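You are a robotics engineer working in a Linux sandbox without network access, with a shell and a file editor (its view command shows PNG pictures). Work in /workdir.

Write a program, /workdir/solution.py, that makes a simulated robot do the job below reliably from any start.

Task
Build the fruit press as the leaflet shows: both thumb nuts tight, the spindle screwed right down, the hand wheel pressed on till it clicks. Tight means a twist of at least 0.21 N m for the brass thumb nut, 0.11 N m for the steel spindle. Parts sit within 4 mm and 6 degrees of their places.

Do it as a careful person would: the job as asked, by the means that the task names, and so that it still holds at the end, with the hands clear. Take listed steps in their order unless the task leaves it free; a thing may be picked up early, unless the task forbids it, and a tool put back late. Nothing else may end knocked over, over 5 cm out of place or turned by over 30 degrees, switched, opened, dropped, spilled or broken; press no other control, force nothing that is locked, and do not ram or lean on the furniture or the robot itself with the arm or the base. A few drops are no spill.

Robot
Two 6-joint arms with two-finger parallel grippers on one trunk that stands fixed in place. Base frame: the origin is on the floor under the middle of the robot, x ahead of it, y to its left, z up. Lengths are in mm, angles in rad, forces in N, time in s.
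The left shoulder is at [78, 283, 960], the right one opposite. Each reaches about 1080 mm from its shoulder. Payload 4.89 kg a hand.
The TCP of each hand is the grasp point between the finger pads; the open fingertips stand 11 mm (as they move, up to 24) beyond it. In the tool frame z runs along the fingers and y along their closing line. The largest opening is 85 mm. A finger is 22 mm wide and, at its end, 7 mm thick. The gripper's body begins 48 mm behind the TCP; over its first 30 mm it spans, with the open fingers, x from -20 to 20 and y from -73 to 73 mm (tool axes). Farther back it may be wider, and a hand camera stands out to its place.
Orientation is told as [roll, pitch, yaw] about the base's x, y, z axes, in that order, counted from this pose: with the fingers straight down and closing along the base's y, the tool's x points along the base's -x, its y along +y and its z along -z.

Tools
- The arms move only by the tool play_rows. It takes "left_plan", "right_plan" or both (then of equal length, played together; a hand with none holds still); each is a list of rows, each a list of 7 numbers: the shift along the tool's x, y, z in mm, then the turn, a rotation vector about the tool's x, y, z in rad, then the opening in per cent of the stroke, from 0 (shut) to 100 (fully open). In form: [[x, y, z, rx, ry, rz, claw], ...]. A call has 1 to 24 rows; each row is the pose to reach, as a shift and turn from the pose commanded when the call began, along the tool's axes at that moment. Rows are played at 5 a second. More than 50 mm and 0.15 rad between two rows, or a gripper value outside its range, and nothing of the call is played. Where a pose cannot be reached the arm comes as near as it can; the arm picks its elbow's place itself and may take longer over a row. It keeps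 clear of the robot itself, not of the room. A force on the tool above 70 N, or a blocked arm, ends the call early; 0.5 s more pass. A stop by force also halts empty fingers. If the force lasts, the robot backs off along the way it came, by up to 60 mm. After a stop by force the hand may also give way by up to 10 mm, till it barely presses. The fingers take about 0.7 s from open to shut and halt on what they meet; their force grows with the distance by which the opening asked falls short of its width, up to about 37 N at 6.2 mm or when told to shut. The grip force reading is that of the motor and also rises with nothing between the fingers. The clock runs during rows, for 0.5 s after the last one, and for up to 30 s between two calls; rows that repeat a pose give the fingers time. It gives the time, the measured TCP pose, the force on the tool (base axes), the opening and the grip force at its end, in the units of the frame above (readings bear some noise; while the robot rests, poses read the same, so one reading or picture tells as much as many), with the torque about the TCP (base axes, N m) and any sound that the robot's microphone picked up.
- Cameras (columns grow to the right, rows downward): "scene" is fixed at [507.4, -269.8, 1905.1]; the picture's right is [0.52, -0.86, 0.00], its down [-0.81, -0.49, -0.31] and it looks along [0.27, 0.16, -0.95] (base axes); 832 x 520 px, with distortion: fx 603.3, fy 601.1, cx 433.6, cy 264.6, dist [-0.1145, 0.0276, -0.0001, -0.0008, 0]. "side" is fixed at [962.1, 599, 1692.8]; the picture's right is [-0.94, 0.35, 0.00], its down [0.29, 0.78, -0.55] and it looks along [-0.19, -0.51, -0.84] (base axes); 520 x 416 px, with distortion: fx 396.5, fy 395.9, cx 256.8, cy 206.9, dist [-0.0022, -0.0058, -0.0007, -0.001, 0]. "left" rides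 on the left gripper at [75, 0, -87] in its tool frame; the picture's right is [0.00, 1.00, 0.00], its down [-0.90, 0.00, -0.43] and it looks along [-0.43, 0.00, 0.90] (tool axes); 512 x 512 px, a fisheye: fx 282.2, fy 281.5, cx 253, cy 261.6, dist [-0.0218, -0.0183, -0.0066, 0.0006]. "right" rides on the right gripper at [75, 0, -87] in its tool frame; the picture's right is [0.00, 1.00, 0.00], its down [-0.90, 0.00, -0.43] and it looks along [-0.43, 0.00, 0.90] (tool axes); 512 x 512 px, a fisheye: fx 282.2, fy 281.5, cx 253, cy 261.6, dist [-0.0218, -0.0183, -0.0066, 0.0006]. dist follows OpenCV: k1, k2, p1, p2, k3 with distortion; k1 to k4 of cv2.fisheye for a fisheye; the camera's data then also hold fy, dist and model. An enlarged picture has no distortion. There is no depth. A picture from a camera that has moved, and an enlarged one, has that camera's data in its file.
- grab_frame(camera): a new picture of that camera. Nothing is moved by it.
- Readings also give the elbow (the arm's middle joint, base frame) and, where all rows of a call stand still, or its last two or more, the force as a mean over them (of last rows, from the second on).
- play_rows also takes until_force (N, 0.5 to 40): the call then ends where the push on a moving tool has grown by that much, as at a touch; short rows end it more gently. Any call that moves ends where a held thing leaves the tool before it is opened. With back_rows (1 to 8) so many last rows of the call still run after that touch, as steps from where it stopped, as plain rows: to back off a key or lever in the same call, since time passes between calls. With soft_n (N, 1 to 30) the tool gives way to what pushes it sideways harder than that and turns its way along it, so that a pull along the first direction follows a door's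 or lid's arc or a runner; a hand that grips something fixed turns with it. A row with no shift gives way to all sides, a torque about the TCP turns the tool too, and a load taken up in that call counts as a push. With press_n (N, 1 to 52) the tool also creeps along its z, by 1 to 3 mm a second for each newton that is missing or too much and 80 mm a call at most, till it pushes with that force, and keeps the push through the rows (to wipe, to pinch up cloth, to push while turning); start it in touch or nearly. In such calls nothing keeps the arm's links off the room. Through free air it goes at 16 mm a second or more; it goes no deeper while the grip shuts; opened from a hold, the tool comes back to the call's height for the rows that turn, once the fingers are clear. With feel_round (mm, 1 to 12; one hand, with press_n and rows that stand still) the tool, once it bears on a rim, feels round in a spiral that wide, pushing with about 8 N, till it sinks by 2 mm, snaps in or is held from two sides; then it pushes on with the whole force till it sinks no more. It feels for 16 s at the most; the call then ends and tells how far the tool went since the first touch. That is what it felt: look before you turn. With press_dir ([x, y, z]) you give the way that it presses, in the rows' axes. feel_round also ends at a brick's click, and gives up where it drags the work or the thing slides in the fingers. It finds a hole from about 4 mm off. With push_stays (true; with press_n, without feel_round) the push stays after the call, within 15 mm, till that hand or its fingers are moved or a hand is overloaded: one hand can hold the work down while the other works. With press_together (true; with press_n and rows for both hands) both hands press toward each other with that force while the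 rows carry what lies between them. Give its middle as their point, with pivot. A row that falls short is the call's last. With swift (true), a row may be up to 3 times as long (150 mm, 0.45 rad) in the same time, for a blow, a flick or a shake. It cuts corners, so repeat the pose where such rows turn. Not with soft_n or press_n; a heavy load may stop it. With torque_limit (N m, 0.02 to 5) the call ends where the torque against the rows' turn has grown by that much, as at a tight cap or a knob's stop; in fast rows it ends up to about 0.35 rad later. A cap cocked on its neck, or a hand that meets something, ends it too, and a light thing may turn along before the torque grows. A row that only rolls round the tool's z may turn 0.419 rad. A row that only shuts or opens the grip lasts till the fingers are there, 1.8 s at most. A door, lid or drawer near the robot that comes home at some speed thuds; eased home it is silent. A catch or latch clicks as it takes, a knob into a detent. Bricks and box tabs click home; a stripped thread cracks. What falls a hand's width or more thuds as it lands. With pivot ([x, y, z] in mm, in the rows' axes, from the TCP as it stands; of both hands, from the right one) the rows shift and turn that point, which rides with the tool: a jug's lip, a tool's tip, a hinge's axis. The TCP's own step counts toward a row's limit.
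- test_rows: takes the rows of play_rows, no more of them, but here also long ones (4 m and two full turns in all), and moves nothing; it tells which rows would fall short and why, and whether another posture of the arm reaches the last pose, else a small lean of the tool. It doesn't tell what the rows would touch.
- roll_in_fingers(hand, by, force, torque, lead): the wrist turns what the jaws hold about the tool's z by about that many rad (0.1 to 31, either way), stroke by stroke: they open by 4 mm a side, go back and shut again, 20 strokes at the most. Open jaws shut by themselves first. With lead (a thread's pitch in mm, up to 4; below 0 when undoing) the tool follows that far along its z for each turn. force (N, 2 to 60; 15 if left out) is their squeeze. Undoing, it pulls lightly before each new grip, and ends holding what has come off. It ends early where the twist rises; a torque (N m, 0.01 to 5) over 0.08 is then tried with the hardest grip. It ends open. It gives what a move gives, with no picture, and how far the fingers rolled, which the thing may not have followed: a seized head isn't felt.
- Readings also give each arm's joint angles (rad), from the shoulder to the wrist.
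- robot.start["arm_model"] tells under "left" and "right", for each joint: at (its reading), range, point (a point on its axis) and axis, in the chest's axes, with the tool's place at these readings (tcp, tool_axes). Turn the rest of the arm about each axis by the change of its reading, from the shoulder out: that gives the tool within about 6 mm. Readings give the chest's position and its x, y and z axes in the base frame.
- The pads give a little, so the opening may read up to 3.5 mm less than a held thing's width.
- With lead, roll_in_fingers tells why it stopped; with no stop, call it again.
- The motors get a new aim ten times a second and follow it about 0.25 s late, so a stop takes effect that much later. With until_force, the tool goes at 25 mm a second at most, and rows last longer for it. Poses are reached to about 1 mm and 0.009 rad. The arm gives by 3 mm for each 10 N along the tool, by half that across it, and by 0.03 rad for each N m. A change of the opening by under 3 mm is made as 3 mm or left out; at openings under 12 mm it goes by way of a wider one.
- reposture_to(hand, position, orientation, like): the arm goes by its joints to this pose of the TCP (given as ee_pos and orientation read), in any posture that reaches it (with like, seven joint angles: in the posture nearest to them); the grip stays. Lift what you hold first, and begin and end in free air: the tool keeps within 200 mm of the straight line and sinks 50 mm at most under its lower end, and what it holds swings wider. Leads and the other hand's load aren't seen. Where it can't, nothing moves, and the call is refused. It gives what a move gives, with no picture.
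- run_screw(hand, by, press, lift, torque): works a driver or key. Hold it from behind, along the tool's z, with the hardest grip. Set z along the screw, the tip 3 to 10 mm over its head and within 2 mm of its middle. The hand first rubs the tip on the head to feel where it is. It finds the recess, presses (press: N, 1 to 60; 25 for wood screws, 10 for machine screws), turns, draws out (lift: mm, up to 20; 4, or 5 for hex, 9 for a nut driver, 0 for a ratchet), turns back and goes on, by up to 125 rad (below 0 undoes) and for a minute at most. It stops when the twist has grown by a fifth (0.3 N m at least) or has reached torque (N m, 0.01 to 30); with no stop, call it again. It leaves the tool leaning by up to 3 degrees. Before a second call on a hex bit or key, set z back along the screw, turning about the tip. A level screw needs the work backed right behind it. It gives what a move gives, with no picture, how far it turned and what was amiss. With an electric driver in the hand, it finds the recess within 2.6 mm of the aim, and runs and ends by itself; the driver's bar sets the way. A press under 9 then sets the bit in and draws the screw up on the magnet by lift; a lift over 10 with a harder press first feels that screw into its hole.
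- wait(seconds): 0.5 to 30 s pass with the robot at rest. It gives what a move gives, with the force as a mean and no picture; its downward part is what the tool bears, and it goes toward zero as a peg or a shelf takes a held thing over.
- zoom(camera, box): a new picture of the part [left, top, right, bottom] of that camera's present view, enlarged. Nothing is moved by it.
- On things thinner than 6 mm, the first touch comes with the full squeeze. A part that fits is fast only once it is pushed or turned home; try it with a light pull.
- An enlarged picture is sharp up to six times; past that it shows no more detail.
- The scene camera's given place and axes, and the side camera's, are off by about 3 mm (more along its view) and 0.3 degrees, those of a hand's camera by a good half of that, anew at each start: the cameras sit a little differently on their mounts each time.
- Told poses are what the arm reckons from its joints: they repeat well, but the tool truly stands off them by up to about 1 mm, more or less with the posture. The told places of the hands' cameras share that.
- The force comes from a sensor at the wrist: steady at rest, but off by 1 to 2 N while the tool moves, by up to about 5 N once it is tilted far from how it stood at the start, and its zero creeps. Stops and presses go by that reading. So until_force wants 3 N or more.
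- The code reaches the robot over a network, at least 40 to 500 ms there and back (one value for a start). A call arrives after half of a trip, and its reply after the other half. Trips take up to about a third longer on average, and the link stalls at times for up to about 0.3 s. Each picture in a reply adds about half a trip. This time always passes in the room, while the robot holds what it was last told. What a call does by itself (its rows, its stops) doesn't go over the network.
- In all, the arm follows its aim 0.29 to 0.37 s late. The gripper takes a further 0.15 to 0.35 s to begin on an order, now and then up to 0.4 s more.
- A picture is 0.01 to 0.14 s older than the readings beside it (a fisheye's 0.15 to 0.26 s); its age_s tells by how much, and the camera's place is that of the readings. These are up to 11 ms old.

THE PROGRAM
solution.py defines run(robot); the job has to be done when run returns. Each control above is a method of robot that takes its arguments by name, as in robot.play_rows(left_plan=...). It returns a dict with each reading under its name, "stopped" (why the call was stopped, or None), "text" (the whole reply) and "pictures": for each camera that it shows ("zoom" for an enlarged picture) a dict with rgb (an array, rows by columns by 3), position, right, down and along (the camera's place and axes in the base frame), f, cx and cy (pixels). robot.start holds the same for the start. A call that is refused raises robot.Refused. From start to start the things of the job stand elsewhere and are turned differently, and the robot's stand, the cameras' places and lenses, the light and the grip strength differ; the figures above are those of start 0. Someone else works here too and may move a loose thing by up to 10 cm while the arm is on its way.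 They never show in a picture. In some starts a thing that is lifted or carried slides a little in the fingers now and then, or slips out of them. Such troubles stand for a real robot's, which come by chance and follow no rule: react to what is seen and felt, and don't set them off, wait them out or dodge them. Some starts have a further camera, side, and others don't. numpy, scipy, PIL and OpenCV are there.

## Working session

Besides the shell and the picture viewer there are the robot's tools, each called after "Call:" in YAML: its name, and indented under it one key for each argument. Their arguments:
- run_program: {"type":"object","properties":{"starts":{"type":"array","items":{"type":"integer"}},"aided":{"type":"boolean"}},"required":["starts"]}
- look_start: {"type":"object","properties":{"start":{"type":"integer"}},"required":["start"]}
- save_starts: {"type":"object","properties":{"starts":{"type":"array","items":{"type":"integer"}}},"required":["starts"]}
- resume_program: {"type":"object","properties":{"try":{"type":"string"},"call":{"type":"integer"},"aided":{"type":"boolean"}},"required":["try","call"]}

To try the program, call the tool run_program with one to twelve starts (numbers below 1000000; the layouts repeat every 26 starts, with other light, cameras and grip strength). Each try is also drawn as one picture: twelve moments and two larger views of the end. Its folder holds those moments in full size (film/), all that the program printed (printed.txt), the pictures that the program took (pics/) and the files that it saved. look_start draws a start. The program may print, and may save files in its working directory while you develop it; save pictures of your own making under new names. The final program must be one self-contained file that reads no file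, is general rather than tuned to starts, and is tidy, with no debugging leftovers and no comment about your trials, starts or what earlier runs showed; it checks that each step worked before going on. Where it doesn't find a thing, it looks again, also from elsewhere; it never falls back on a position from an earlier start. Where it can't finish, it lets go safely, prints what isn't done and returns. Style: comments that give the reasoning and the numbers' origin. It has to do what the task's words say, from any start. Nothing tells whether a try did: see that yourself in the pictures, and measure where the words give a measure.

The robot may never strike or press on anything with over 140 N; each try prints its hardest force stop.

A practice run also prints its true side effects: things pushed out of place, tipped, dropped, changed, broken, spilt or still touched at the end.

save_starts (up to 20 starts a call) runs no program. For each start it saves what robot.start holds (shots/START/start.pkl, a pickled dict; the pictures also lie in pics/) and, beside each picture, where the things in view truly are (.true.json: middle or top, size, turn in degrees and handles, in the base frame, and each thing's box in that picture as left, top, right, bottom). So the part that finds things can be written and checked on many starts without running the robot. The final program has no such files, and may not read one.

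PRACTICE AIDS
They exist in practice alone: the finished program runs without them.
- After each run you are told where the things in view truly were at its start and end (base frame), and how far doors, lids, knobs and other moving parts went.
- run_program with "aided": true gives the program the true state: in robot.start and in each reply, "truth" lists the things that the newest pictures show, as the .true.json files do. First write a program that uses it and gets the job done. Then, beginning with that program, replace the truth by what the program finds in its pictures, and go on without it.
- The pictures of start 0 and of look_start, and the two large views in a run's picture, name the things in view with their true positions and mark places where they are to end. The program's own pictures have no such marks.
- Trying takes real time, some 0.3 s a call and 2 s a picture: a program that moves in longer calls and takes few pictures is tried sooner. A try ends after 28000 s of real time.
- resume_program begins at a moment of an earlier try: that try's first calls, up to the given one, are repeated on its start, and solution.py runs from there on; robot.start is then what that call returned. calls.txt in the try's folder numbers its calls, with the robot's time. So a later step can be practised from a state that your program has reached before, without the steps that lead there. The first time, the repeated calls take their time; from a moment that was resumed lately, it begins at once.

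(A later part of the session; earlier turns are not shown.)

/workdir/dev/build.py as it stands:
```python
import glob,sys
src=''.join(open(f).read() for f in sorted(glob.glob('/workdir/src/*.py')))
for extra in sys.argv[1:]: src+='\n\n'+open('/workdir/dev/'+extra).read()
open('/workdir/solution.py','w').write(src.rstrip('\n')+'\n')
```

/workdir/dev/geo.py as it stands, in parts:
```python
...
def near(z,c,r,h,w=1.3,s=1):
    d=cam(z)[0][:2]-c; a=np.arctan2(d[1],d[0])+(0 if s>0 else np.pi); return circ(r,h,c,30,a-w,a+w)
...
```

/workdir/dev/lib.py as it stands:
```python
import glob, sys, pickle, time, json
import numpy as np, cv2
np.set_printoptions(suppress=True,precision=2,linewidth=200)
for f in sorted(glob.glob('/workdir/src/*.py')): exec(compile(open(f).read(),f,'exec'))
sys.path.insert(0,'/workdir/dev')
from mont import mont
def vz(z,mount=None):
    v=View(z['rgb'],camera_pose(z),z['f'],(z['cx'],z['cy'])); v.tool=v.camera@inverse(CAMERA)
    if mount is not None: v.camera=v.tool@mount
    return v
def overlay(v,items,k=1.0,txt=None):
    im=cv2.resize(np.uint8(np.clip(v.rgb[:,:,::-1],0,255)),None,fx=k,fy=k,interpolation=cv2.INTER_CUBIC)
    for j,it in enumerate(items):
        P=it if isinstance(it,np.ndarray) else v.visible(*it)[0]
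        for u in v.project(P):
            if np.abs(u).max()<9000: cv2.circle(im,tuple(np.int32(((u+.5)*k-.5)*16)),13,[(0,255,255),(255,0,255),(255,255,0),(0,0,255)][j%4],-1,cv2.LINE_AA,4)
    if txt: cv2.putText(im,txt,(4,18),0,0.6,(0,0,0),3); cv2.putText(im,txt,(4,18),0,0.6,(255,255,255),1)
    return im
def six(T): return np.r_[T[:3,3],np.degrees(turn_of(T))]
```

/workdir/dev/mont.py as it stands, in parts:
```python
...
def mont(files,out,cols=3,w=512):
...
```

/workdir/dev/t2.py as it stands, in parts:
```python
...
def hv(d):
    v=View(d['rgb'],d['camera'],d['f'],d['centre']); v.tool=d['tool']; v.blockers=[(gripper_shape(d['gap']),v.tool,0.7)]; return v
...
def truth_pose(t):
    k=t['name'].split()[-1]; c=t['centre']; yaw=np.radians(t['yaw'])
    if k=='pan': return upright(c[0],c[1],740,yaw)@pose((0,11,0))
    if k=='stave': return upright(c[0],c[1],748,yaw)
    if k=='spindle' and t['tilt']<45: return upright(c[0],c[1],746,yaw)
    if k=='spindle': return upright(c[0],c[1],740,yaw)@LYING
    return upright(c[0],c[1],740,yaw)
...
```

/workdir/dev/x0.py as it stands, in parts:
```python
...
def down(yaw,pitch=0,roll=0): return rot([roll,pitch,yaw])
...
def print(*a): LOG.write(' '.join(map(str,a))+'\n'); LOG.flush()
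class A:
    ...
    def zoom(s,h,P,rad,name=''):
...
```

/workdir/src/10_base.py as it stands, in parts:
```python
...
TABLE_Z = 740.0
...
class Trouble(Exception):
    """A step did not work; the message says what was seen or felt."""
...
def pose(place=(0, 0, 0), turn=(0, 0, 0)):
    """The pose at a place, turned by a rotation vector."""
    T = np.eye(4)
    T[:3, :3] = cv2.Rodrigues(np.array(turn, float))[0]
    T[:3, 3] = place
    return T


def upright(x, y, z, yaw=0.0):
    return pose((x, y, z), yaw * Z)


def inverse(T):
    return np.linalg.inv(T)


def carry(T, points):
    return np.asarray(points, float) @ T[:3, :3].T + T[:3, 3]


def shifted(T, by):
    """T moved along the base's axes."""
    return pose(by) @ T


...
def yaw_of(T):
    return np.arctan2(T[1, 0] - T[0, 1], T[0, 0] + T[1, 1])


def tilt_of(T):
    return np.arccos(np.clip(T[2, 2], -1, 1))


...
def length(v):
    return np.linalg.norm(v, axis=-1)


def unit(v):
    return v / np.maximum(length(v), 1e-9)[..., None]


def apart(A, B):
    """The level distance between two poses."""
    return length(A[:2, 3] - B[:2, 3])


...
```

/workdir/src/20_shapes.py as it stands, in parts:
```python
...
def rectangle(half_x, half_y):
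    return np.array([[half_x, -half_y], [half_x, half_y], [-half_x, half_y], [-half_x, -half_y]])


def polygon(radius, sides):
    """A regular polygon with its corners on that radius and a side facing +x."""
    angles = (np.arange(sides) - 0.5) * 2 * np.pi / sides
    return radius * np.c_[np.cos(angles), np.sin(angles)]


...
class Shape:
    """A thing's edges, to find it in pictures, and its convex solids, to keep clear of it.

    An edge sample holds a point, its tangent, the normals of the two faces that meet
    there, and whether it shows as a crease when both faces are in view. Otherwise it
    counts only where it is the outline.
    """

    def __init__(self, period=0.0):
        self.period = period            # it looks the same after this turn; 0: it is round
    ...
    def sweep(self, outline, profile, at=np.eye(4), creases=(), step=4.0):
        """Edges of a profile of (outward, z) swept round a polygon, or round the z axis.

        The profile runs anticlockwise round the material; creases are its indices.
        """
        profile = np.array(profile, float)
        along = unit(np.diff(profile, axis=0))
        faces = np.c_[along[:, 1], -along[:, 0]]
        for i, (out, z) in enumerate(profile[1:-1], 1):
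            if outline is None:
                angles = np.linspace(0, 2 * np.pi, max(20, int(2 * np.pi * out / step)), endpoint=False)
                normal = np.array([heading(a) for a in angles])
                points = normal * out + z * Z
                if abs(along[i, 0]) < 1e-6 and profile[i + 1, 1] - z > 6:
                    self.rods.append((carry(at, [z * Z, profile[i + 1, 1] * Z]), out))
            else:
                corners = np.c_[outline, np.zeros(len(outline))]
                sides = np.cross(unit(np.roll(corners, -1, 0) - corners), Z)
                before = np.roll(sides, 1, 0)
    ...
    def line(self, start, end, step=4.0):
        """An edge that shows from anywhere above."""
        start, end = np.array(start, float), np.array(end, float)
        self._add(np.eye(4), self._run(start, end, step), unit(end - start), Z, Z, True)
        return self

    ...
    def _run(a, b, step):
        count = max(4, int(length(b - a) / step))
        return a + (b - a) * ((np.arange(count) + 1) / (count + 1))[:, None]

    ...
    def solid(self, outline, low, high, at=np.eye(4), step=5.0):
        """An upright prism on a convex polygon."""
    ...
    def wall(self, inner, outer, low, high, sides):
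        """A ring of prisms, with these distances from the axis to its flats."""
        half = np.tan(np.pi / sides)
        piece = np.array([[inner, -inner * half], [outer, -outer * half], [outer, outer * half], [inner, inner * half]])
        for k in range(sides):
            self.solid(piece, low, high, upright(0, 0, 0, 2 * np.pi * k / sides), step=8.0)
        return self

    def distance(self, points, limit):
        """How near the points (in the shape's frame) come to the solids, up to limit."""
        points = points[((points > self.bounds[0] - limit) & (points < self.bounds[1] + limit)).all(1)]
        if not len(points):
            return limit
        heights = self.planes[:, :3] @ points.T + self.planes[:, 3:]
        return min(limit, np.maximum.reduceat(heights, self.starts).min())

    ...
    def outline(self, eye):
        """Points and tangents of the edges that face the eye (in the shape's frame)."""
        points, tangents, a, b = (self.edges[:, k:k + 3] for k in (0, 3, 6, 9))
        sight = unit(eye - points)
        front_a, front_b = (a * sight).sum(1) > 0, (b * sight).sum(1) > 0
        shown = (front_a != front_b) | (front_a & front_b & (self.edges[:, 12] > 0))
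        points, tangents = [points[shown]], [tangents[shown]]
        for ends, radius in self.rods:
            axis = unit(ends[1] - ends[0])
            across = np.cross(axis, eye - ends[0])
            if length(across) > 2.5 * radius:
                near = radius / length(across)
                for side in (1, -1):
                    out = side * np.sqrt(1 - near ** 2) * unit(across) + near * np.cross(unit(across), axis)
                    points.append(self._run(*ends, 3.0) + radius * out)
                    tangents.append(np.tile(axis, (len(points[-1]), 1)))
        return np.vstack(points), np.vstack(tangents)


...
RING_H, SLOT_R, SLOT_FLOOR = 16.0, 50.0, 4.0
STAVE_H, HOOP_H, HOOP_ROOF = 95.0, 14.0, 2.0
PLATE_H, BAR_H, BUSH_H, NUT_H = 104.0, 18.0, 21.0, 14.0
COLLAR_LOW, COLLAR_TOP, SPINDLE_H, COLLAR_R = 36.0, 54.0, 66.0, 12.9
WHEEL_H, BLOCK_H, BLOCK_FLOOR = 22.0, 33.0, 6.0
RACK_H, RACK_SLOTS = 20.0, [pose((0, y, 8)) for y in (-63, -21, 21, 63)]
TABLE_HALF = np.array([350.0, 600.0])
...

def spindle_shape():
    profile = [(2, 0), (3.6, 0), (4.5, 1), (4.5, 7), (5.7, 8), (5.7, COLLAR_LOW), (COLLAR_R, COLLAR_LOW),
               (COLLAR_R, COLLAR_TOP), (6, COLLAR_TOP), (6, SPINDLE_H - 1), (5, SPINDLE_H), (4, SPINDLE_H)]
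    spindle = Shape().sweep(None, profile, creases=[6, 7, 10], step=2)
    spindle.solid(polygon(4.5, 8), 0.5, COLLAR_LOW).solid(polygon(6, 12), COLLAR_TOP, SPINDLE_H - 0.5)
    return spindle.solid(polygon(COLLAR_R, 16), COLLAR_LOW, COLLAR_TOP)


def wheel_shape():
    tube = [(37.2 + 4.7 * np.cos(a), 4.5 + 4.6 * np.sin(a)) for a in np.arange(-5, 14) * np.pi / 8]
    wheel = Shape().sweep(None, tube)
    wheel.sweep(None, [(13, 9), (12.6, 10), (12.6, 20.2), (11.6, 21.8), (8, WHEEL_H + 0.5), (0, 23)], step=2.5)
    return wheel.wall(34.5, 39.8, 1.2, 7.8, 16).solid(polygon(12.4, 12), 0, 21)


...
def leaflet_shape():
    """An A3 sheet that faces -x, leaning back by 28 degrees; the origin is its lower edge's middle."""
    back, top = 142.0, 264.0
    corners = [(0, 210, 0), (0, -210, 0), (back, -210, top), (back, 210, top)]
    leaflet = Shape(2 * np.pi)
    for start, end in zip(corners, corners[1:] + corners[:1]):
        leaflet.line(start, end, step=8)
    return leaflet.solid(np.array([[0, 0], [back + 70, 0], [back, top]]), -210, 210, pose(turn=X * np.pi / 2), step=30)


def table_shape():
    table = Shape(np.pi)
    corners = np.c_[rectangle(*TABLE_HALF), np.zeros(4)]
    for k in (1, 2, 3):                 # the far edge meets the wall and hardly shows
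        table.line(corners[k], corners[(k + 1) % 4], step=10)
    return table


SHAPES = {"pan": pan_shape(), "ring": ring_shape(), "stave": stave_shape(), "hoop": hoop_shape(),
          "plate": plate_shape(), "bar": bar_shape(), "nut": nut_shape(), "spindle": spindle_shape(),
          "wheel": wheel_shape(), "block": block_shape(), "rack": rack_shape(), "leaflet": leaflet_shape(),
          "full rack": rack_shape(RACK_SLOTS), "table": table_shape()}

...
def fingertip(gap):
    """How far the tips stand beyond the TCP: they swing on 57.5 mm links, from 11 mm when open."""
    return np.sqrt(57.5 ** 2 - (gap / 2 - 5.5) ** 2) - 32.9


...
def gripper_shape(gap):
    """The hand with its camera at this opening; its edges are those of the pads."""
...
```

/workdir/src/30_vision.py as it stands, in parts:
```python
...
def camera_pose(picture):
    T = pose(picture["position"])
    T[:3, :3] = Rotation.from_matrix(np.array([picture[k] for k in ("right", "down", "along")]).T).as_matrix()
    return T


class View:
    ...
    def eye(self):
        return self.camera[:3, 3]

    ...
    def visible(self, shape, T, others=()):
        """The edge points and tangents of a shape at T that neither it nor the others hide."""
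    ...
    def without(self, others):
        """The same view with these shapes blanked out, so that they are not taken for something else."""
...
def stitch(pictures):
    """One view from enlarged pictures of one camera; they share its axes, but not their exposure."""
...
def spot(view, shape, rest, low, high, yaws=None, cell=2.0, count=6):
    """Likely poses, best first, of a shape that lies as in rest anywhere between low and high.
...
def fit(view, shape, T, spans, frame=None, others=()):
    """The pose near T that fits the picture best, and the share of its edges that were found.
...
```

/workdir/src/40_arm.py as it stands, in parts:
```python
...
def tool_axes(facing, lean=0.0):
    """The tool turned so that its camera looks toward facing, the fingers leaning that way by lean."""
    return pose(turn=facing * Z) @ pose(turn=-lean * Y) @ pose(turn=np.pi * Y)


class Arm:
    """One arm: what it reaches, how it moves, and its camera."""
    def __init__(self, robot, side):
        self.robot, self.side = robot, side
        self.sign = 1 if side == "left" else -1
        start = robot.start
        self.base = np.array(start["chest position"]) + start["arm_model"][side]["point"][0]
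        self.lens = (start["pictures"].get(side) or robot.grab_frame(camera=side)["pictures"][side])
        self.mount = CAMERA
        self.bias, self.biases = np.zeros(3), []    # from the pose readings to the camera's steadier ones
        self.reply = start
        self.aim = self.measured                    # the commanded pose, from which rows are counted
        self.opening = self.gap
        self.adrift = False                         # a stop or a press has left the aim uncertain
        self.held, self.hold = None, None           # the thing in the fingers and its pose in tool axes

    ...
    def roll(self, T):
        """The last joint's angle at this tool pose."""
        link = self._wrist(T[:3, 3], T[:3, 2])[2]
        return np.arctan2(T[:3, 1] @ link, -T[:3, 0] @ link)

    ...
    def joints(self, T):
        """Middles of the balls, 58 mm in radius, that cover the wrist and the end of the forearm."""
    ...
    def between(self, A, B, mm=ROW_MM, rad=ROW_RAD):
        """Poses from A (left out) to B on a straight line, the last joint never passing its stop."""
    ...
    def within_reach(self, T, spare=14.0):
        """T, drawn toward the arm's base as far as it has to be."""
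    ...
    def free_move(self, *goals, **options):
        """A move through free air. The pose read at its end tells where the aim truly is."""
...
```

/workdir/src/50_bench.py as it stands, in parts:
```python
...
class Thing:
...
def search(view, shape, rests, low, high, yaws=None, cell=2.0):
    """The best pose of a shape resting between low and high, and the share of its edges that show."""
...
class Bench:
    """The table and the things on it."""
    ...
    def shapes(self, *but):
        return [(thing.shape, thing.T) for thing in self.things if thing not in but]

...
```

View /workdir/dbg/m.png

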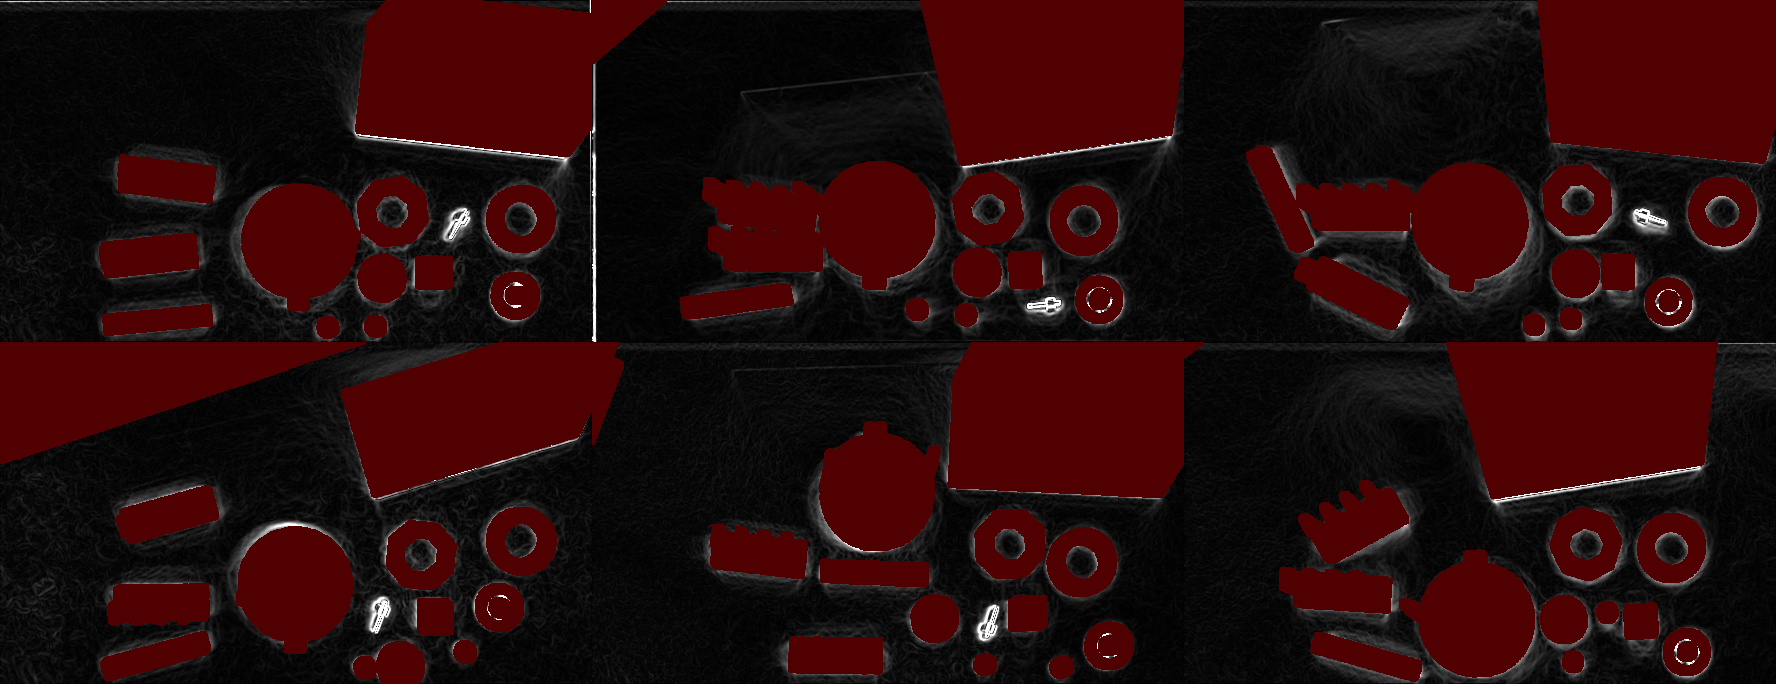

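```bash
cd /workdir && python3 - <<'E'
s=open('src/20_shapes.py').read()
def sub(name,new):
    global s
    a=s.index(f'def {name}('); b=s.index('\n\n\n',a)
    s=s[:a]+new.strip('\n')+s[b:]
sub('spindle_shape','''
def spindle_shape():
    """Thread up to the collar, then the pin for the wheel."""
    spindle = Shape().sweep(None, [(3, 0), (4.2, 0), (4.2, 1)], step=3)
    profile = [(6, COLLAR_LOW), (COLLAR_R, COLLAR_LOW), (COLLAR_R, COLLAR_TOP), (6, COLLAR_TOP)]
    spindle.sweep(None, profile, creases=[2], step=3).sweep(None, [(5.5, 65), (5.5, SPINDLE_H), (4, SPINDLE_H)], creases=[1])
    for radius, low, high in ((4.5, 1, 8), (5.7, 8, COLLAR_LOW), (6, COLLAR_TOP, SPINDLE_H - 1)):
        spindle.rods.append((np.array([low * Z, high * Z]), radius))
        spindle.solid(polygon(radius, 12), low, high)
    return spindle.solid(polygon(COLLAR_R, 16), COLLAR_LOW, COLLAR_TOP)
''')
s=s.replace("points.append(self._run(*ends, 3.0) + radius * out)","points.append(self._run(*ends, 1.2 + length(ends[1] - ends[0]) / 60) + radius * out)")
s=s.replace("max(20, int(2 * np.pi * out / step))","max(14, int(2 * np.pi * out / step))")
s=s.replace("return wheel.wall(34.5, 39.8, 1.2, 7.8, 16).solid(polygon(12.4, 12), 0, 21)","return wheel.wall(34.5, 39.8, 1.2, 7.8, 16).solid(polygon(12.4, 12), 0, 21).solid(polygon(34, 12), 4, 4.5, step=10)")
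s=s.replace("corners = [(0, 210, 0), (0, -210, 0), (back, -210, top), (back, 210, top)]","corners = [(0, 210, 0), (0, -210, 0), (back, -210, top), (back, 210, top)]")
s=s.replace("np.array([[0, 0], [back + 70, 0], [back, top]]), -210, 210","np.array([[-10, 0], [back + 70, 0], [back, top]]), -210, 210")
open('src/20_shapes.py','w').write(s)
E
cat > dev/t8.py <<'E'
exec(open('/workdir/dev/t2.py').read().split("if __name__")[0])
def note(*a): pass
ims=[]
for s in (9,14,7,3,15,5):
    D=pickle.load(open(f'runs/008_start{s}/data.pkl','rb')); v=stitch(D['tiles']); b=Bench(); t0=time.time()
    b.table,W=pickle.load(open(f'dbg/world{s}.pkl','rb')); b.things=[Thing(*w) for w in W]
    t=[t for t in D['truth'] if 'spindle' in t['name']][0]; sh=SHAPES['spindle']
    vm=v.without(b.shapes())
    for cell in (2.,1.3):
        C=spot(vm,sh,LYING_SPINDLE,b.table[:2,3]-TABLE_HALF+25,b.table[:2,3]+TABLE_HALF-25,None,cell)
        R=[fit(vm,sh,T,[5,5,0,0,0,.2],upright(*(T@inverse(LYING_SPINDLE))[:3,3])) for T in C]
        print(s,t['centre'][:2],t['yaw'],cell,' | '.join('%.0f %.0f %.0f %.2f'%(*(T@inverse(LYING_SPINDLE))[:2,3],np.degrees(yaw_of(T@inverse(LYING_SPINDLE))),q) for T,q in R[:5]),round(time.time()-t0,1))
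    B=b.one('block'); print('   in block',fit(v,sh,B.T@pose(6*Z),[3,3,0,0,0,0])[1],'hole',fit(v,B.shape,B.T,[1,1,0,0,0,0])[1])
    d=[d for d in D['views'] if d['name']=='spindle'][0]; h=hv(d); c=np.array(t['centre'][:2])
    if t['tilt']>45:
        T,q=search(h,sh,[LYING_SPINDLE],c-30,c+30,None,1.); print('   close',six(T@inverse(LYING_SPINDLE)),q)
    else: T,q=fit(h,sh,truth_pose(t),[8,8,0,0,0,0]); print('  close',q)
    ims.append(overlay(h,[(sh,T)]))
mont(ims,'dbg/m.png',3,450)
E
python3 dev/t8.py
```

```text
9 [821.0, -385.0] -121.0 2.0 823 -385 -32 0.57 | 802 -372 147 0.28 | 846 -398 152 0.42 | 853 -418 -38 0.22 | 794 -363 141 0.20 0.9
9 [821.0, -385.0] -121.0 1.3 823 -385 -32 0.55 | 802 -372 147 0.26 | 810 -381 162 0.26 | 846 -398 153 0.42 | 809 -395 162 0.30 3.5
   in block 0.20726366510933525 hole 0.8995111723114568
   close [ 819.71 -385.45  740.      0.     -0.    -30.45] 0.46827774381859655
14 [706.0, -321.0] -175.0 2.0 700 -322 -84 0.36 | 696 -294 98 0.30 | 659 565 -179 0.33 | 689 -310 90 0.27 | 700 -310 83 0.24 0.9
14 [706.0, -321.0] -175.0 1.3 700 -322 -84 0.34 | 701 -322 -87 0.34 | 696 -294 98 0.30 | 696 -339 -97 0.31 | 696 -331 108 0.25 4.1
   in block 0.1852056208781896 hole 0.877490949886637
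   close [ 704.62 -322.64  740.     -0.     -0.    -87.44] 0.3934145815407671
7 [833.0, -448.0] -19.0 2.0 831 -446 74 0.46 | 817 -472 -112 0.22 | 815 -457 -93 0.20 | 835 -448 53 0.25 | 851 -412 68 0.20 0.9
7 [833.0, -448.0] -19.0 1.3 830 -446 67 0.43 | 818 -471 -113 0.22 | 824 -456 -105 0.35 | 829 -435 74 0.37 | 815 -457 -94 0.21 3.8
   in block 0.1959517272442207 hole 0.8923183933185154
   close [ 832.82 -447.65  740.     -0.     -0.     70.54] 0.5334786762331369
3 [725.0, -178.0] -111.0 2.0 730 -173 -21 0.52 | 700 -163 161 0.33 | 739 -174 -10 0.37 | 717 -167 157 0.26 | 744 -182 -26 0.23 0.6
3 [725.0, -178.0] -111.0 1.3 730 -174 -20 0.53 | 729 -176 -27 0.40 | 699 -163 162 0.34 | 741 -182 -31 0.29 | 718 -167 144 0.30 2.4
   in block 0.1378690602432278 hole 0.8555506901592957
   close [ 724.21 -177.72  740.     -0.     -0.    -21.47] 0.4012557030462066
15 [808.0, -164.0] -108.0 2.0 814 -160 163 0.53 | 829 -162 -14 0.23 | 845 -168 -16 0.34 | 778 -158 157 0.24 | 827 -173 157 0.34 0.9
15 [808.0, -164.0] -108.0 1.3 814 -160 164 0.53 | 830 -162 -4 0.34 | 799 -159 173 0.36 | 845 -168 -16 0.33 | 812 -168 155 0.29 3.9
   in block 0.1601749310520618 hole 0.9094985135330038
   close [ 808.79 -164.71  740.     -0.     -0.    161.6 ] 0.4601775807902599
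5 [711.0, -332.0] -86.0 2.0 1260 -568 -93 0.31 | 632 -98 -57 0.15 | 1258 -583 -97 0.24 | 643 -105 161 0.16 | 616 -74 150 0.10 0.9
5 [711.0, -332.0] -86.0 1.3 1260 -568 -91 0.31 | 632 -98 -57 0.15 | 1258 -582 -97 0.23 | 624 -80 135 0.16 | 644 -105 -55 0.12 4.1
   in block 0.8130455402080523 hole 0.7334572234669214
  close 0.48672880220719567
```

View /workdir/dbg/m.png

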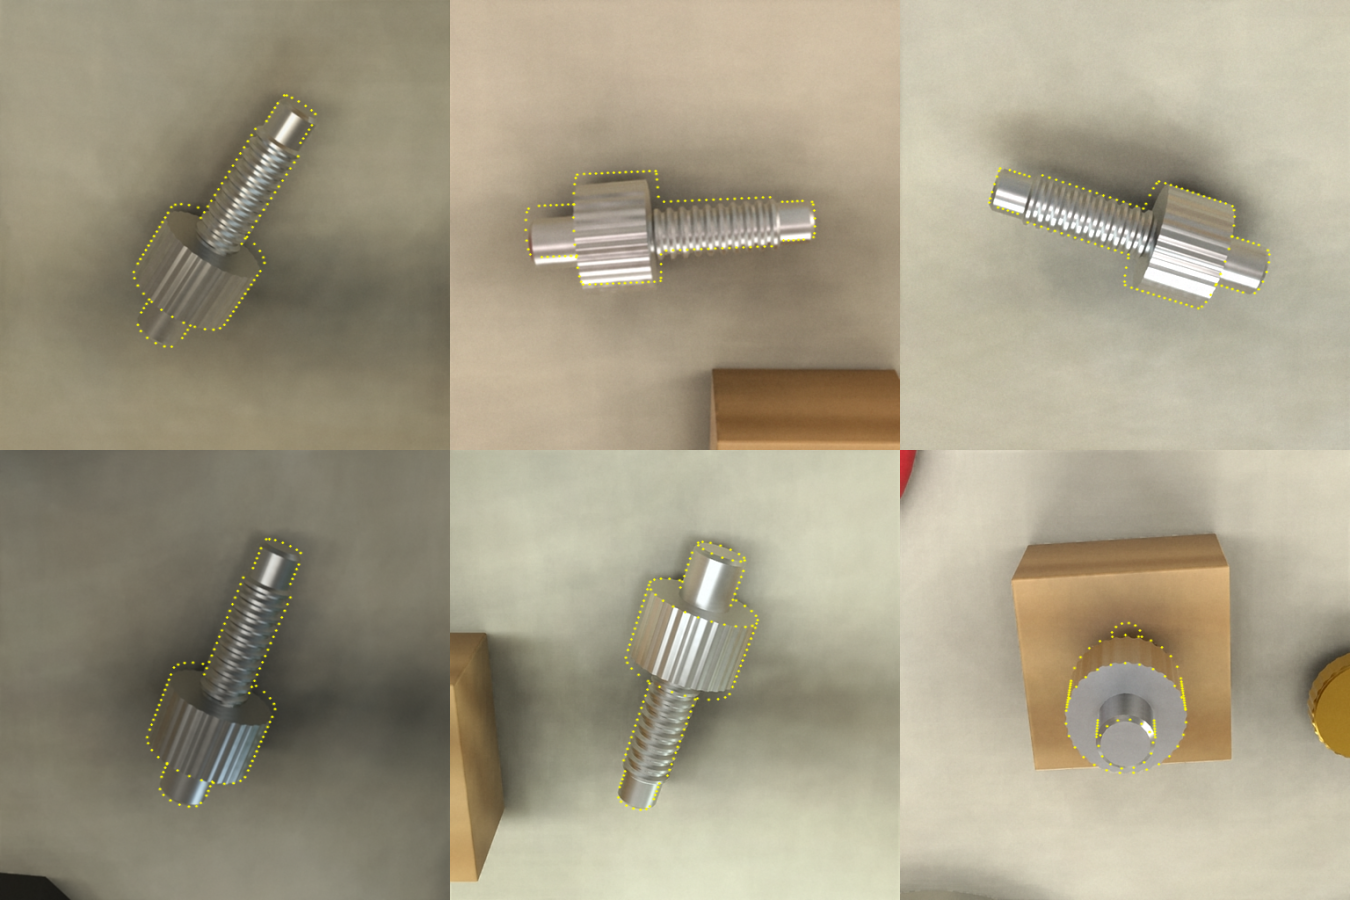

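```bash
cd /workdir && python3 - <<'E'
s=open('src/20_shapes.py').read()
def sub(name,new):
    global s
    a=s.index(f'def {name}('); b=s.index('\n\n\n',a)
    s=s[:a]+new.strip('\n')+s[b:]
sub('table_shape','''
def table_shape():
    """Only its four edges."""
    table = Shape(np.pi)
    corners = np.c_[rectangle(*TABLE_HALF), np.zeros(4)]
    for k, (start, end) in enumerate(zip(corners, np.roll(corners, -1, 0))):
        table.corners.append(np.array([start, end, start * 1.02 - 30 * Z, end * 1.02 - 30 * Z]))
        if k:                           # the far edge meets the wall and hardly shows
            table.line(start, end, step=10)
    return table
''')
open('src/20_shapes.py','w').write(s)
import json,glob,pickle,numpy as np
for k in range(20):
    S=pickle.load(open(f'shots/{k}/start.pkl','rb')); print(k,np.round(S['left_ee_pos']),np.round(S['right_ee_pos']),np.round(S['left_orientation'],1),np.round(S['right_orientation'],1),list(S['pictures']),S['chest position'])
E
cat > src/50_bench.py <<'E'


# ---------------------------------------------------------------- what stands on the table

# The ways a part can rest on a flat top, each with the middle of its footprint at the origin.
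STANDING = np.eye(4)
RESTS = {"spindle": [pose(COLLAR_R * Z, Y * np.pi / 2) @ pose(-SPINDLE_H / 2 * Z)],
         "stave": [pose(4 * Z, X * np.pi / 2) @ pose(-STAVE_H / 2 * Z)]}
SEEN = 0.3          # the share of its edges that a thing must show; bare table gives under 0.2
BALL = 58.0         # the radius of the arm's wrist joints


class Thing:
    def __init__(self, kind, T):
        self.kind, self.shape, self.T = kind, SHAPES[kind], T
        self.fitted = kind == "pan"         # it is part of the press
        self.holder = None                  # the rack, block or pan that it stands in

    @property
    def middle(self):
        return carry(self.T, np.mean(self.shape.bounds, 0))


def box_round(shape, T):
    return carry(T, list(itertools.product(*zip(*shape.bounds))))


def enlarged(robot, camera):
    """The table's region in a fixed camera's enlarged pictures, at about 1 mm a pixel."""
    lens = robot.start["pictures"][camera]
    frame = np.array(lens["rgb"].shape[1::-1])
    xs, ys = np.meshgrid(np.arange(540, 1260, 30), np.arange(-800, 640, 30))
    local = carry(inverse(camera_pose(lens)), np.c_[xs.ravel(), ys.ravel(), np.full(xs.size, TABLE_Z)])
    local = local[length(local[:, :2]) < 1.1 * local[:, 2]]
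    matrix = np.array([[lens["f"], 0, lens["cx"]], [0, lens["fy"], lens["cy"]], [0, 0, 1]])
    pixels = cv2.projectPoints(local, np.zeros(3), np.zeros(3), matrix, np.array(lens["dist"], float))[0][:, 0]
    pixels = pixels[((pixels > 0) & (pixels < frame)).all(1)]
    size = frame * min(1, 0.9 * lens["f"] / np.median(local[:, 2]))
    low = np.minimum(pixels.min(0), frame - size)
    high = np.maximum(low, pixels.max(0) - size)
    corners = itertools.product(*(np.linspace(a, b, int(np.ceil((b - a) / (0.9 * s))) + 1)
                                  for a, b, s in zip(low, high, size)))
    boxes = [[int(edge) for edge in (*corner, *(corner + size))] for corner in corners
             if (np.abs(pixels - corner - size / 2) < 0.45 * size).all(1).any()]
    return stitch([robot.zoom(camera=camera, box=box)["pictures"]["zoom"] for box in boxes])


def search(view, shape, rests, low, high, yaws=None, cell=2.0):
    """The best pose of a shape resting between low and high, and the share of its edges that show."""
    best = None, 0.0
    for rest in rests:
        reach = length(carry(rest, shape.edges[:, :3])[:, :2]).max()
        turn = min(0.15, 4 * cell / reach) if shape.period or rest[2, 2] < 0.9 else 0
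        for rank, T in enumerate(spot(view, shape, rest, low, high, yaws, cell)):
            T, quality = fit(view, shape, T, [3 * cell, 3 * cell, 0, 0, 0, turn], pose((T @ inverse(rest))[:3, 3]))
            shown = len(view.visible(shape, T)[0]) / len(shape.outline(carry(inverse(T), view.eye))[0])
            # A few edges fit by chance; so do the poorer matches of the coarse search.
            best = max(best, (T, quality * min(1, shown + 0.4) - 0.02 * rank), key=lambda pair: pair[1])
    return best


class Bench:
    """The table and the things on it."""

    def __init__(self):
        self.table = None
        self.things = []

    def all(self, kind):
        return [thing for thing in self.things if thing.kind == kind]

    def one(self, kind):
        return self.all(kind)[0]

    def shapes(self, *but, near=None):
        return [(thing.shape, thing.T) for thing in self.things
                if thing not in but and (near is None or length(thing.middle[:2] - near[:2]) < 260)]

    def add(self, kind, T, holder=None):
        self.things.append(Thing(kind, T))
        self.things[-1].holder = holder
        return self.things[-1]

    def put(self, thing, T):
        """Moves a thing in the plan, with all that stands in it."""
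        for other in self.things:
            if other.holder is thing:
                self.put(other, T @ inverse(thing.T) @ other.T)
        thing.T = T

    def on_table(self, points, margin):
        return (np.abs(carry(inverse(self.table), points)[..., :2]) < TABLE_HALF - margin).all()

    # -- finding things

    def find(self, view, kind, but=(), near=None, reach=150.0):
        """Where one more thing of this kind is, anywhere on the table or near a place; None if it doesn't show."""
        low, high = self.table[:2, 3] - TABLE_HALF + 12, self.table[:2, 3] + TABLE_HALF - 12
        if near is not None:
            low, high = np.maximum(low, near[:2] - reach), np.minimum(high, near[:2] + reach)
        if (high - low).min() < 10:
            return None
        view = view.without(self.shapes(*but) + [(SHAPES["table"], self.table)])
        yaws = np.arange(-0.6, 0.6, 0.03) if kind == "leaflet" else None        # it faces the robot
        cell = {"leaflet": 5.0, "pan": 4.0}.get(kind, 2.0)
        T, quality = search(view, SHAPES[kind], RESTS.get(kind, [STANDING]), low, high, yaws, cell)
        note("find", kind, T, quality)
        # The spindle mirrors the table, which hides half of its outline.
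        return T if quality > (SEEN if kind == "spindle" else SEEN + 0.12) else None

    def survey(self, views):
        """Finds everything, the large things first; takes further views only while something is missing."""
        missing = ["leaflet", "pan", "full rack", "full rack", "ring", "hoop", "bar", "wheel", "plate", "block",
                   "nut", "nut", "spindle"]
        for view in views:
            if self.table is None:
                # The table stands square before the robot, its front edge within arm's reach.
                T, quality = search(view, SHAPES["table"], [STANDING], (800, -400), (1200, 400), [0], 5.0)
                if quality < SEEN:
                    continue
                self.table = T
            missing = [kind for kind in missing if not self._enter(view, kind)]
            if not missing:
                return
        if missing != ["leaflet"]:
            raise Trouble("not found on the table: " + ", ".join(missing))

    def _enter(self, view, kind):
        if kind == "spindle":
            for block in self.all("block"):
                T, quality = fit(view, SHAPES[kind], block.T @ BLOCK_HOLE, [3, 3, 0, 0, 0, 0], others=self.shapes())
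                note("spindle in block", quality)
                if quality > SEEN + 0.12:
                    return self.add(kind, block.T @ BLOCK_HOLE, block)
        T = self.find(view, kind)
        if T is not None and kind == "full rack":
            rack = self.add("rack", T)
            return [self.add("stave", T @ slot, rack) for slot in RACK_SLOTS]
        return T is not None and self.add(kind, T)

    # -- keeping clear

    def clearance(self, arm, T, gap, but=(), load=None, limit=20.0):
        """The room round the fingertips, and round the rest of the hand, its load and the wrist."""
        skin = gripper_shape(gap).skin
        tips = skin[:, 2] > -5
        groups = [carry(T, skin[tips]), carry(T, skin[~tips])]
        if load is not None:
            groups[1] = np.vstack([groups[1], carry(T @ load[1], load[0].skin)])
        groups.append(arm.joints(T))
        rooms = []
        for points, radius in zip(groups, (0, 0, BALL)):
            low, high = points.min(0), points.max(0)
            room = min(limit + radius, low[2] - TABLE_Z)
            for thing in self.things:
                corners = box_round(thing.shape, thing.T)
                if thing not in but and (corners.min(0) < high + room).all() and (corners.max(0) > low - room).all():
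                    room = thing.shape.distance(carry(inverse(thing.T), points), room)
            rooms.append(room - radius)
        return rooms[0], min(rooms[1:])
E
sed -i 's/^WHEEL_H, BLOCK_H, BLOCK_FLOOR = 22.0, 33.0, 6.0/WHEEL_H, BLOCK_H, BLOCK_HOLE = 22.0, 33.0, pose(6 * Z)/' src/20_shapes.py
```

```text
0 [ 602.  356. 1097.] [ 545. -130. 1056.] [0. 0. 0.] [0. 0. 0.] ['scene', 'right', 'left', 'side'] [-0.0, 0.1, 960.0]
1 [ 557.  214. 1109.] [ 543. -268. 1070.] [ 0.  0. -0.] [0. 0. 0.] ['scene', 'right', 'left', 'side'] [-0.2, -0.0, 959.9]
2 [ 499.  255. 1113.] [ 665. -182. 1027.] [ 0.  0. -0.] [ 0. -0. -0.] ['scene', 'right', 'left', 'side'] [-0.1, -0.0, 959.8]
3 [ 500.  254. 1073.] [ 592. -155. 1077.] [ 0. -0. -0.] [-0.  0.  0.] ['scene', 'right', 'left', 'side'] [0.0, -0.0, 960.1]
4 [ 526.  193. 1096.] [ 524. -199. 1060.] [ 0. -0.  0.] [ 0.  0. -0.] ['scene', 'right', 'left', 'side'] [-0.0, -0.1, 960.0]
5 [ 513.  227. 1077.] [ 584. -178. 1023.] [ 0. -0.  0.] [ 0.  0. -0.] ['scene', 'right', 'left', 'side'] [-0.1, -0.2, 959.9]
6 [ 511.  231. 1046.] [ 493. -267. 1118.] [0. 0. 0.] [ 0.  0. -0.] ['scene', 'right', 'left', 'side'] [-0.1, 0.1, 959.9]
7 [ 571.  188. 1050.] [ 534. -170. 1038.] [0. 0. 0.] [ 0.  0. -0.] ['scene', 'right', 'left', 'side'] [-0.1, -0.0, 960.1]
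8 [ 554.  287. 1071.] [ 669. -334. 1080.] [0. 0. 0.] [0. 0. 0.] ['scene', 'right', 'left', 'side'] [0.2, 0.1, 959.9]
9 [ 597.  318. 1097.] [ 554. -212. 1066.] [ 0.  0. -0.] [ 0.  0. -0.] ['scene', 'right', 'left', 'side'] [0.1, -0.2, 959.8]
10 [ 476.  297. 1120.] [ 597. -165. 1020.] [0. 0. 0.] [0. 0. 0.] ['scene', 'right', 'left', 'side'] [-0.0, 0.1, 960.1]
11 [ 564.  309. 1068.] [ 678. -321. 1054.] [ 0.  0. -0.] [ 0. -0.  0.] ['scene', 'right', 'left', 'side'] [0.2, 0.0, 959.9]
12 [ 528.  287. 1112.] [ 549. -113. 1114.] [0. 0. 0.] [0. 0. 0.] ['scene', 'right', 'left', 'side'] [-0.0, 0.1, 960.1]
13 [ 640.  332. 1036.] [ 554.  -83. 1032.] [0. 0. 0.] [ 0.  0. -0.] ['scene', 'right', 'left', 'side'] [-0.0, 0.1, 960.0]
14 [ 537.  367. 1043.] [ 541. -147. 1100.] [0. 0. 0.] [ 0. -0. -0.] ['scene', 'right', 'left', 'side'] [0.1, -0.1, 960.0]
15 [ 693.  336. 1061.] [ 696. -270. 1042.] [ 0.  0. -0.] [ 0.  0. -0.] ['scene', 'right', 'left', 'side'] [-0.0, -0.1, 960.0]
16 [ 661.  429. 1053.] [ 554.  -85. 1041.] [0. 0. 0.] [ 0.  0. -0.] ['scene', 'right', 'left', 'side'] [-0.1, -0.0, 959.8]
17 [ 664.  338. 1025.] [ 545. -132. 1058.] [ 0.  0. -0.] [0. 0. 0.] ['scene', 'right', 'left', 'side'] [-0.0, 0.1, 960.1]
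18 [ 657.  425. 1066.] [ 519. -211. 1064.] [ 0.  0. -0.] [0. 0. 0.] ['scene', 'right', 'left', 'side'] [0.1, -0.0, 960.0]
19 [ 527.  192. 1072.] [ 627. -289. 1116.] [0. 0. 0.] [0. 0. 0.] ['scene', 'right', 'left', 'side'] [-0.2, 0.1, 960.0]
```

```bash
cd /workdir && cat > src/60_plan.py <<'E'


# ---------------------------------------------------------------- choosing grips and ways

# Where each part may be pinched: the point between the pads, the way the camera looks, the width
# there, and the lowest that a fingertip may go. That is 2.5 mm over what the part stands on or,
# for the ring, over the pan's octagon; for the wheel over its spokes.
PINCHES = {
    "ring": [((0, SLOT_R, 12), 0, 18, 7.6)],
    "stave": [((x, 0, STAVE_H - 13), 0, 8, STAVE_H - 27) for x in (0, -7, 7)]
    + [((0, 0, STAVE_H - 13), np.pi / 2, 30, STAVE_H - 27)],
    "hoop": [((0, 51.3, 9), 0, 19, 2.5)],
    "plate": [((0, 0, PLATE_H - 14), 0, 18, PLATE_H - 30)],
    "bar": [((0, 0, 12), 0, 28, 2.5)],
    "nut": [((0, 0, 9.5), 0, 29, 3.0)],
    "spindle": [((0, 0, 45), 0, 26, COLLAR_LOW + 1.5)],
    "wheel": [((0, 0, 17), 0, 25, 10.0)],
}
LEANS = np.radians([0, 15, -15, 30, -30, 45, -45, 60, -60, 72, -72])
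LOOK_FROM = 60.0    # from this far back the camera sees a part over the fingertips
CLEAR_TOP = TABLE_Z + PLATE_H + 12      # above every loose part, wherever someone may have put it
NO_WAY = 1e3


class Grip:
    """How a hand holds a part: the tool's pose in the part's frame."""

    def __init__(self, point, facing, width, lowest, lean, lying=False):
        # A leaning pad dips a corner: it is 11 mm from its middle to its side.
        slant = np.pi / 2 - abs(lean) if lying else abs(lean)
        depth = point[2] - lowest if not lying else 10.0
        bite = np.clip((depth - 11 * np.sin(slant)) / np.cos(slant), 1.0, 14.0)
        self.pose = pose(point) @ tool_axes(facing, lean) @ pose((bite - fingertip(width)) * Z)
        self.width, self.lean = width, lean
        self.cost = (lean / 0.5) ** 2 + 0.1 * abs(point[0])


def grips(kind, lying=False):
    return sorted((Grip(point, facing + flip, width, lowest, lean, lying)
                   for point, facing, width, lowest in PINCHES[kind] for lean in LEANS
                   for flip in ((0, np.pi) if point[0] or point[1] else (0,))), key=lambda grip: grip.cost)


def alike(shape, T):
    """The poses that look like T; for a round part, one every 15 degrees."""
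    step = shape.period or np.pi / 12
    return [T @ upright(0, 0, 0, step * k) for k in range(round(2 * np.pi / step))]


def back(T, by):
    return T @ pose(-by * Z)


def station_cost(bench, arm, thing, T, grip, rise, limit):
    """How hard it is to hold a thing at T, to move it up by rise, and to draw the open hand back."""
    tool = T @ grip.pose
    if abs(tool[2, 1]) > 0.15 or tool[2, 2] > -0.25:    # the fingers close level and point down
        return NO_WAY
    spare = min(arm.spare(pose_) for pose_ in (tool, shifted(tool, rise * Z), back(tool, LOOK_FROM)))
    cost = 4 * np.exp(-spare / 15) + 0.25 * abs(arm.roll(tool)) + 0.3 * (grip.lean > 0)
    if spare < 5 or cost > limit:
        return NO_WAY
    was, thing.T = thing.T, T
    checks = [(back(tool, by), grip.width + 10, ()) for by in (0, 15, 35, LOOK_FROM)]
    checks += [(shifted(tool, up * Z), grip.width, (thing,)) for up in np.linspace(0, rise, int(rise / 15) + 2)]
    tips, rest = np.inf, np.inf
    for pose_, gap, but in checks:
        tips, rest = np.minimum((tips, rest), bench.clearance(arm, pose_, gap, but))
        if tips < 1.0 or rest < 2.5:
            break
    thing.T = was
    return cost + 3 * np.exp(-tips / 1.5) + 14 * np.exp(-rest / 3.5) if tips >= 1.0 and rest >= 2.5 else NO_WAY


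def best_station(bench, arm, thing, T, grip, rise, limit):
    """Of the poses that look like T the one that is easiest with this grip, and its cost."""
    best = limit, None
    for variant in sorted(alike(thing.shape, T), key=lambda variant: abs(arm.roll(variant @ grip.pose))):
        cost = station_cost(bench, arm, thing, variant, grip, rise, best[0])
        if cost < best[0]:
            best = cost, variant
    return best


def lift_of(thing):
    """How far a thing must go straight up to be free of what it stands in."""
    return {"rack": RACK_H - 8, "block": BLOCK_H - 6}.get(thing.holder and thing.holder.kind, 0) + 12


class Transfer:
    """One hand's way of bringing a thing from start to goal."""

    def __init__(self, cost, arm, grip, start, goal):
        self.cost, self.arm, self.grip, self.start, self.goal = cost, arm, grip, start, goal


def plan_transfer(bench, arms, thing, goal, rise, square=False, limit=40.0):
    """The easiest Transfer of a thing to a goal that it comes down on from rise above, or None.

    With square the tool's z must be the part's axis, as it has to be for screwing.
    """
    best = None
    for grip in grips(thing.kind, lying=tilt_of(thing.T) > 1):
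        for arm in arms:
            if grip.cost >= limit or square and grip.lean:
                continue
            take, start = best_station(bench, arm, thing, thing.T, grip, lift_of(thing), limit - grip.cost)
            if start is not None:
                leave, end = best_station(bench, arm, thing, goal, grip, rise, limit - grip.cost - take)
                if end is not None:
                    limit = grip.cost + take + leave
                    best = Transfer(limit, arm, grip, start, end)
    return best


def plan_route(bench, arm, start, goal, gap, held=None, hold=None):
    """Waypoints from start to goal: up, across at the lowest height that is clear, and down."""
    but, load = ((held,), (held.shape, hold)) if held else ((), None)
    known = {}

    def room(T):
        return min(bench.clearance(arm, T, gap, but, load, 12.0))

    def free(A, B, need):
        key = (A.round(2).tobytes(), B.round(2).tobytes())
        if key not in known:
            poses = arm.between(A, B, 10.0, 0.07)
            known[key] = all(arm.spare(T) > 3 for T in poses) and all(room(T) >= need for T in poses[::-1])
        return known[key]

    def lowest(T):
        return min(box_round(*part)[:, 2].min() for part in
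                   [(gripper_shape(gap), T)][:0] + ([(held.shape, T @ hold)] if held else [])) if held \
            else carry(T, gripper_shape(gap).skin)[:, 2].min()

    needs = [min(3.0, room(T) - 0.5) for T in (start, goal)]
    floor = max(T[2, 3] + CLEAR_TOP - lowest(T) for T in (start, goal))
    if apart(start, goal) < 40 and free(start, goal, min(needs)):
        return [goal]
    across = np.cross(unit((goal - start)[:3, 3] * [1, 1, 0]), Z)
    for z in np.arange(floor, 1160, 25):
        ends = [arm.within_reach(shifted(T, max(0, z - T[2, 3]) * Z)) for T in (start, goal)]
        if not (free(start, ends[0], needs[0]) and free(ends[1], goal, needs[1])):
            continue
        if free(*ends, 11.0):
            return ends + [goal]
        middle = arm.between(*ends, 5.0, 0.05)
        for side in (80, -80, 160, -160):
            via = arm.within_reach(shifted(middle[len(middle) // 2], side * across))
            if free(ends[0], via, 11.0) and free(via, ends[1], 11.0):
                return [ends[0], via, ends[1], goal]
    return None
E
cat > dev/surveyonly.py <<'E'
import pickle
def note(*a):
    with open('log.txt','a') as f: print(*[np.round(x[:3,3],1) if isinstance(x,np.ndarray) and x.shape==(4,4) else np.round(x,2) if isinstance(x,(float,np.ndarray)) else x for x in a],file=f)
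def run(robot):
    arms=[Arm(robot,s) for s in ('left','right')]
    for a in arms: a.free_move(pose((340,a.sign*560,1050))@tool_axes(0))
    b=Bench(); v=enlarged(robot,'scene')
    D=dict(rgb=np.uint8(np.clip(v.rgb,0,255)),camera=v.camera,f=v.f,centre=v.centre,known=np.uint8(v.known))
    pickle.dump(D,open('scene.pkl','wb'))
E
python3 dev/build.py surveyonly.py && python3 -c "import solution"
```

```text
(no output)
```

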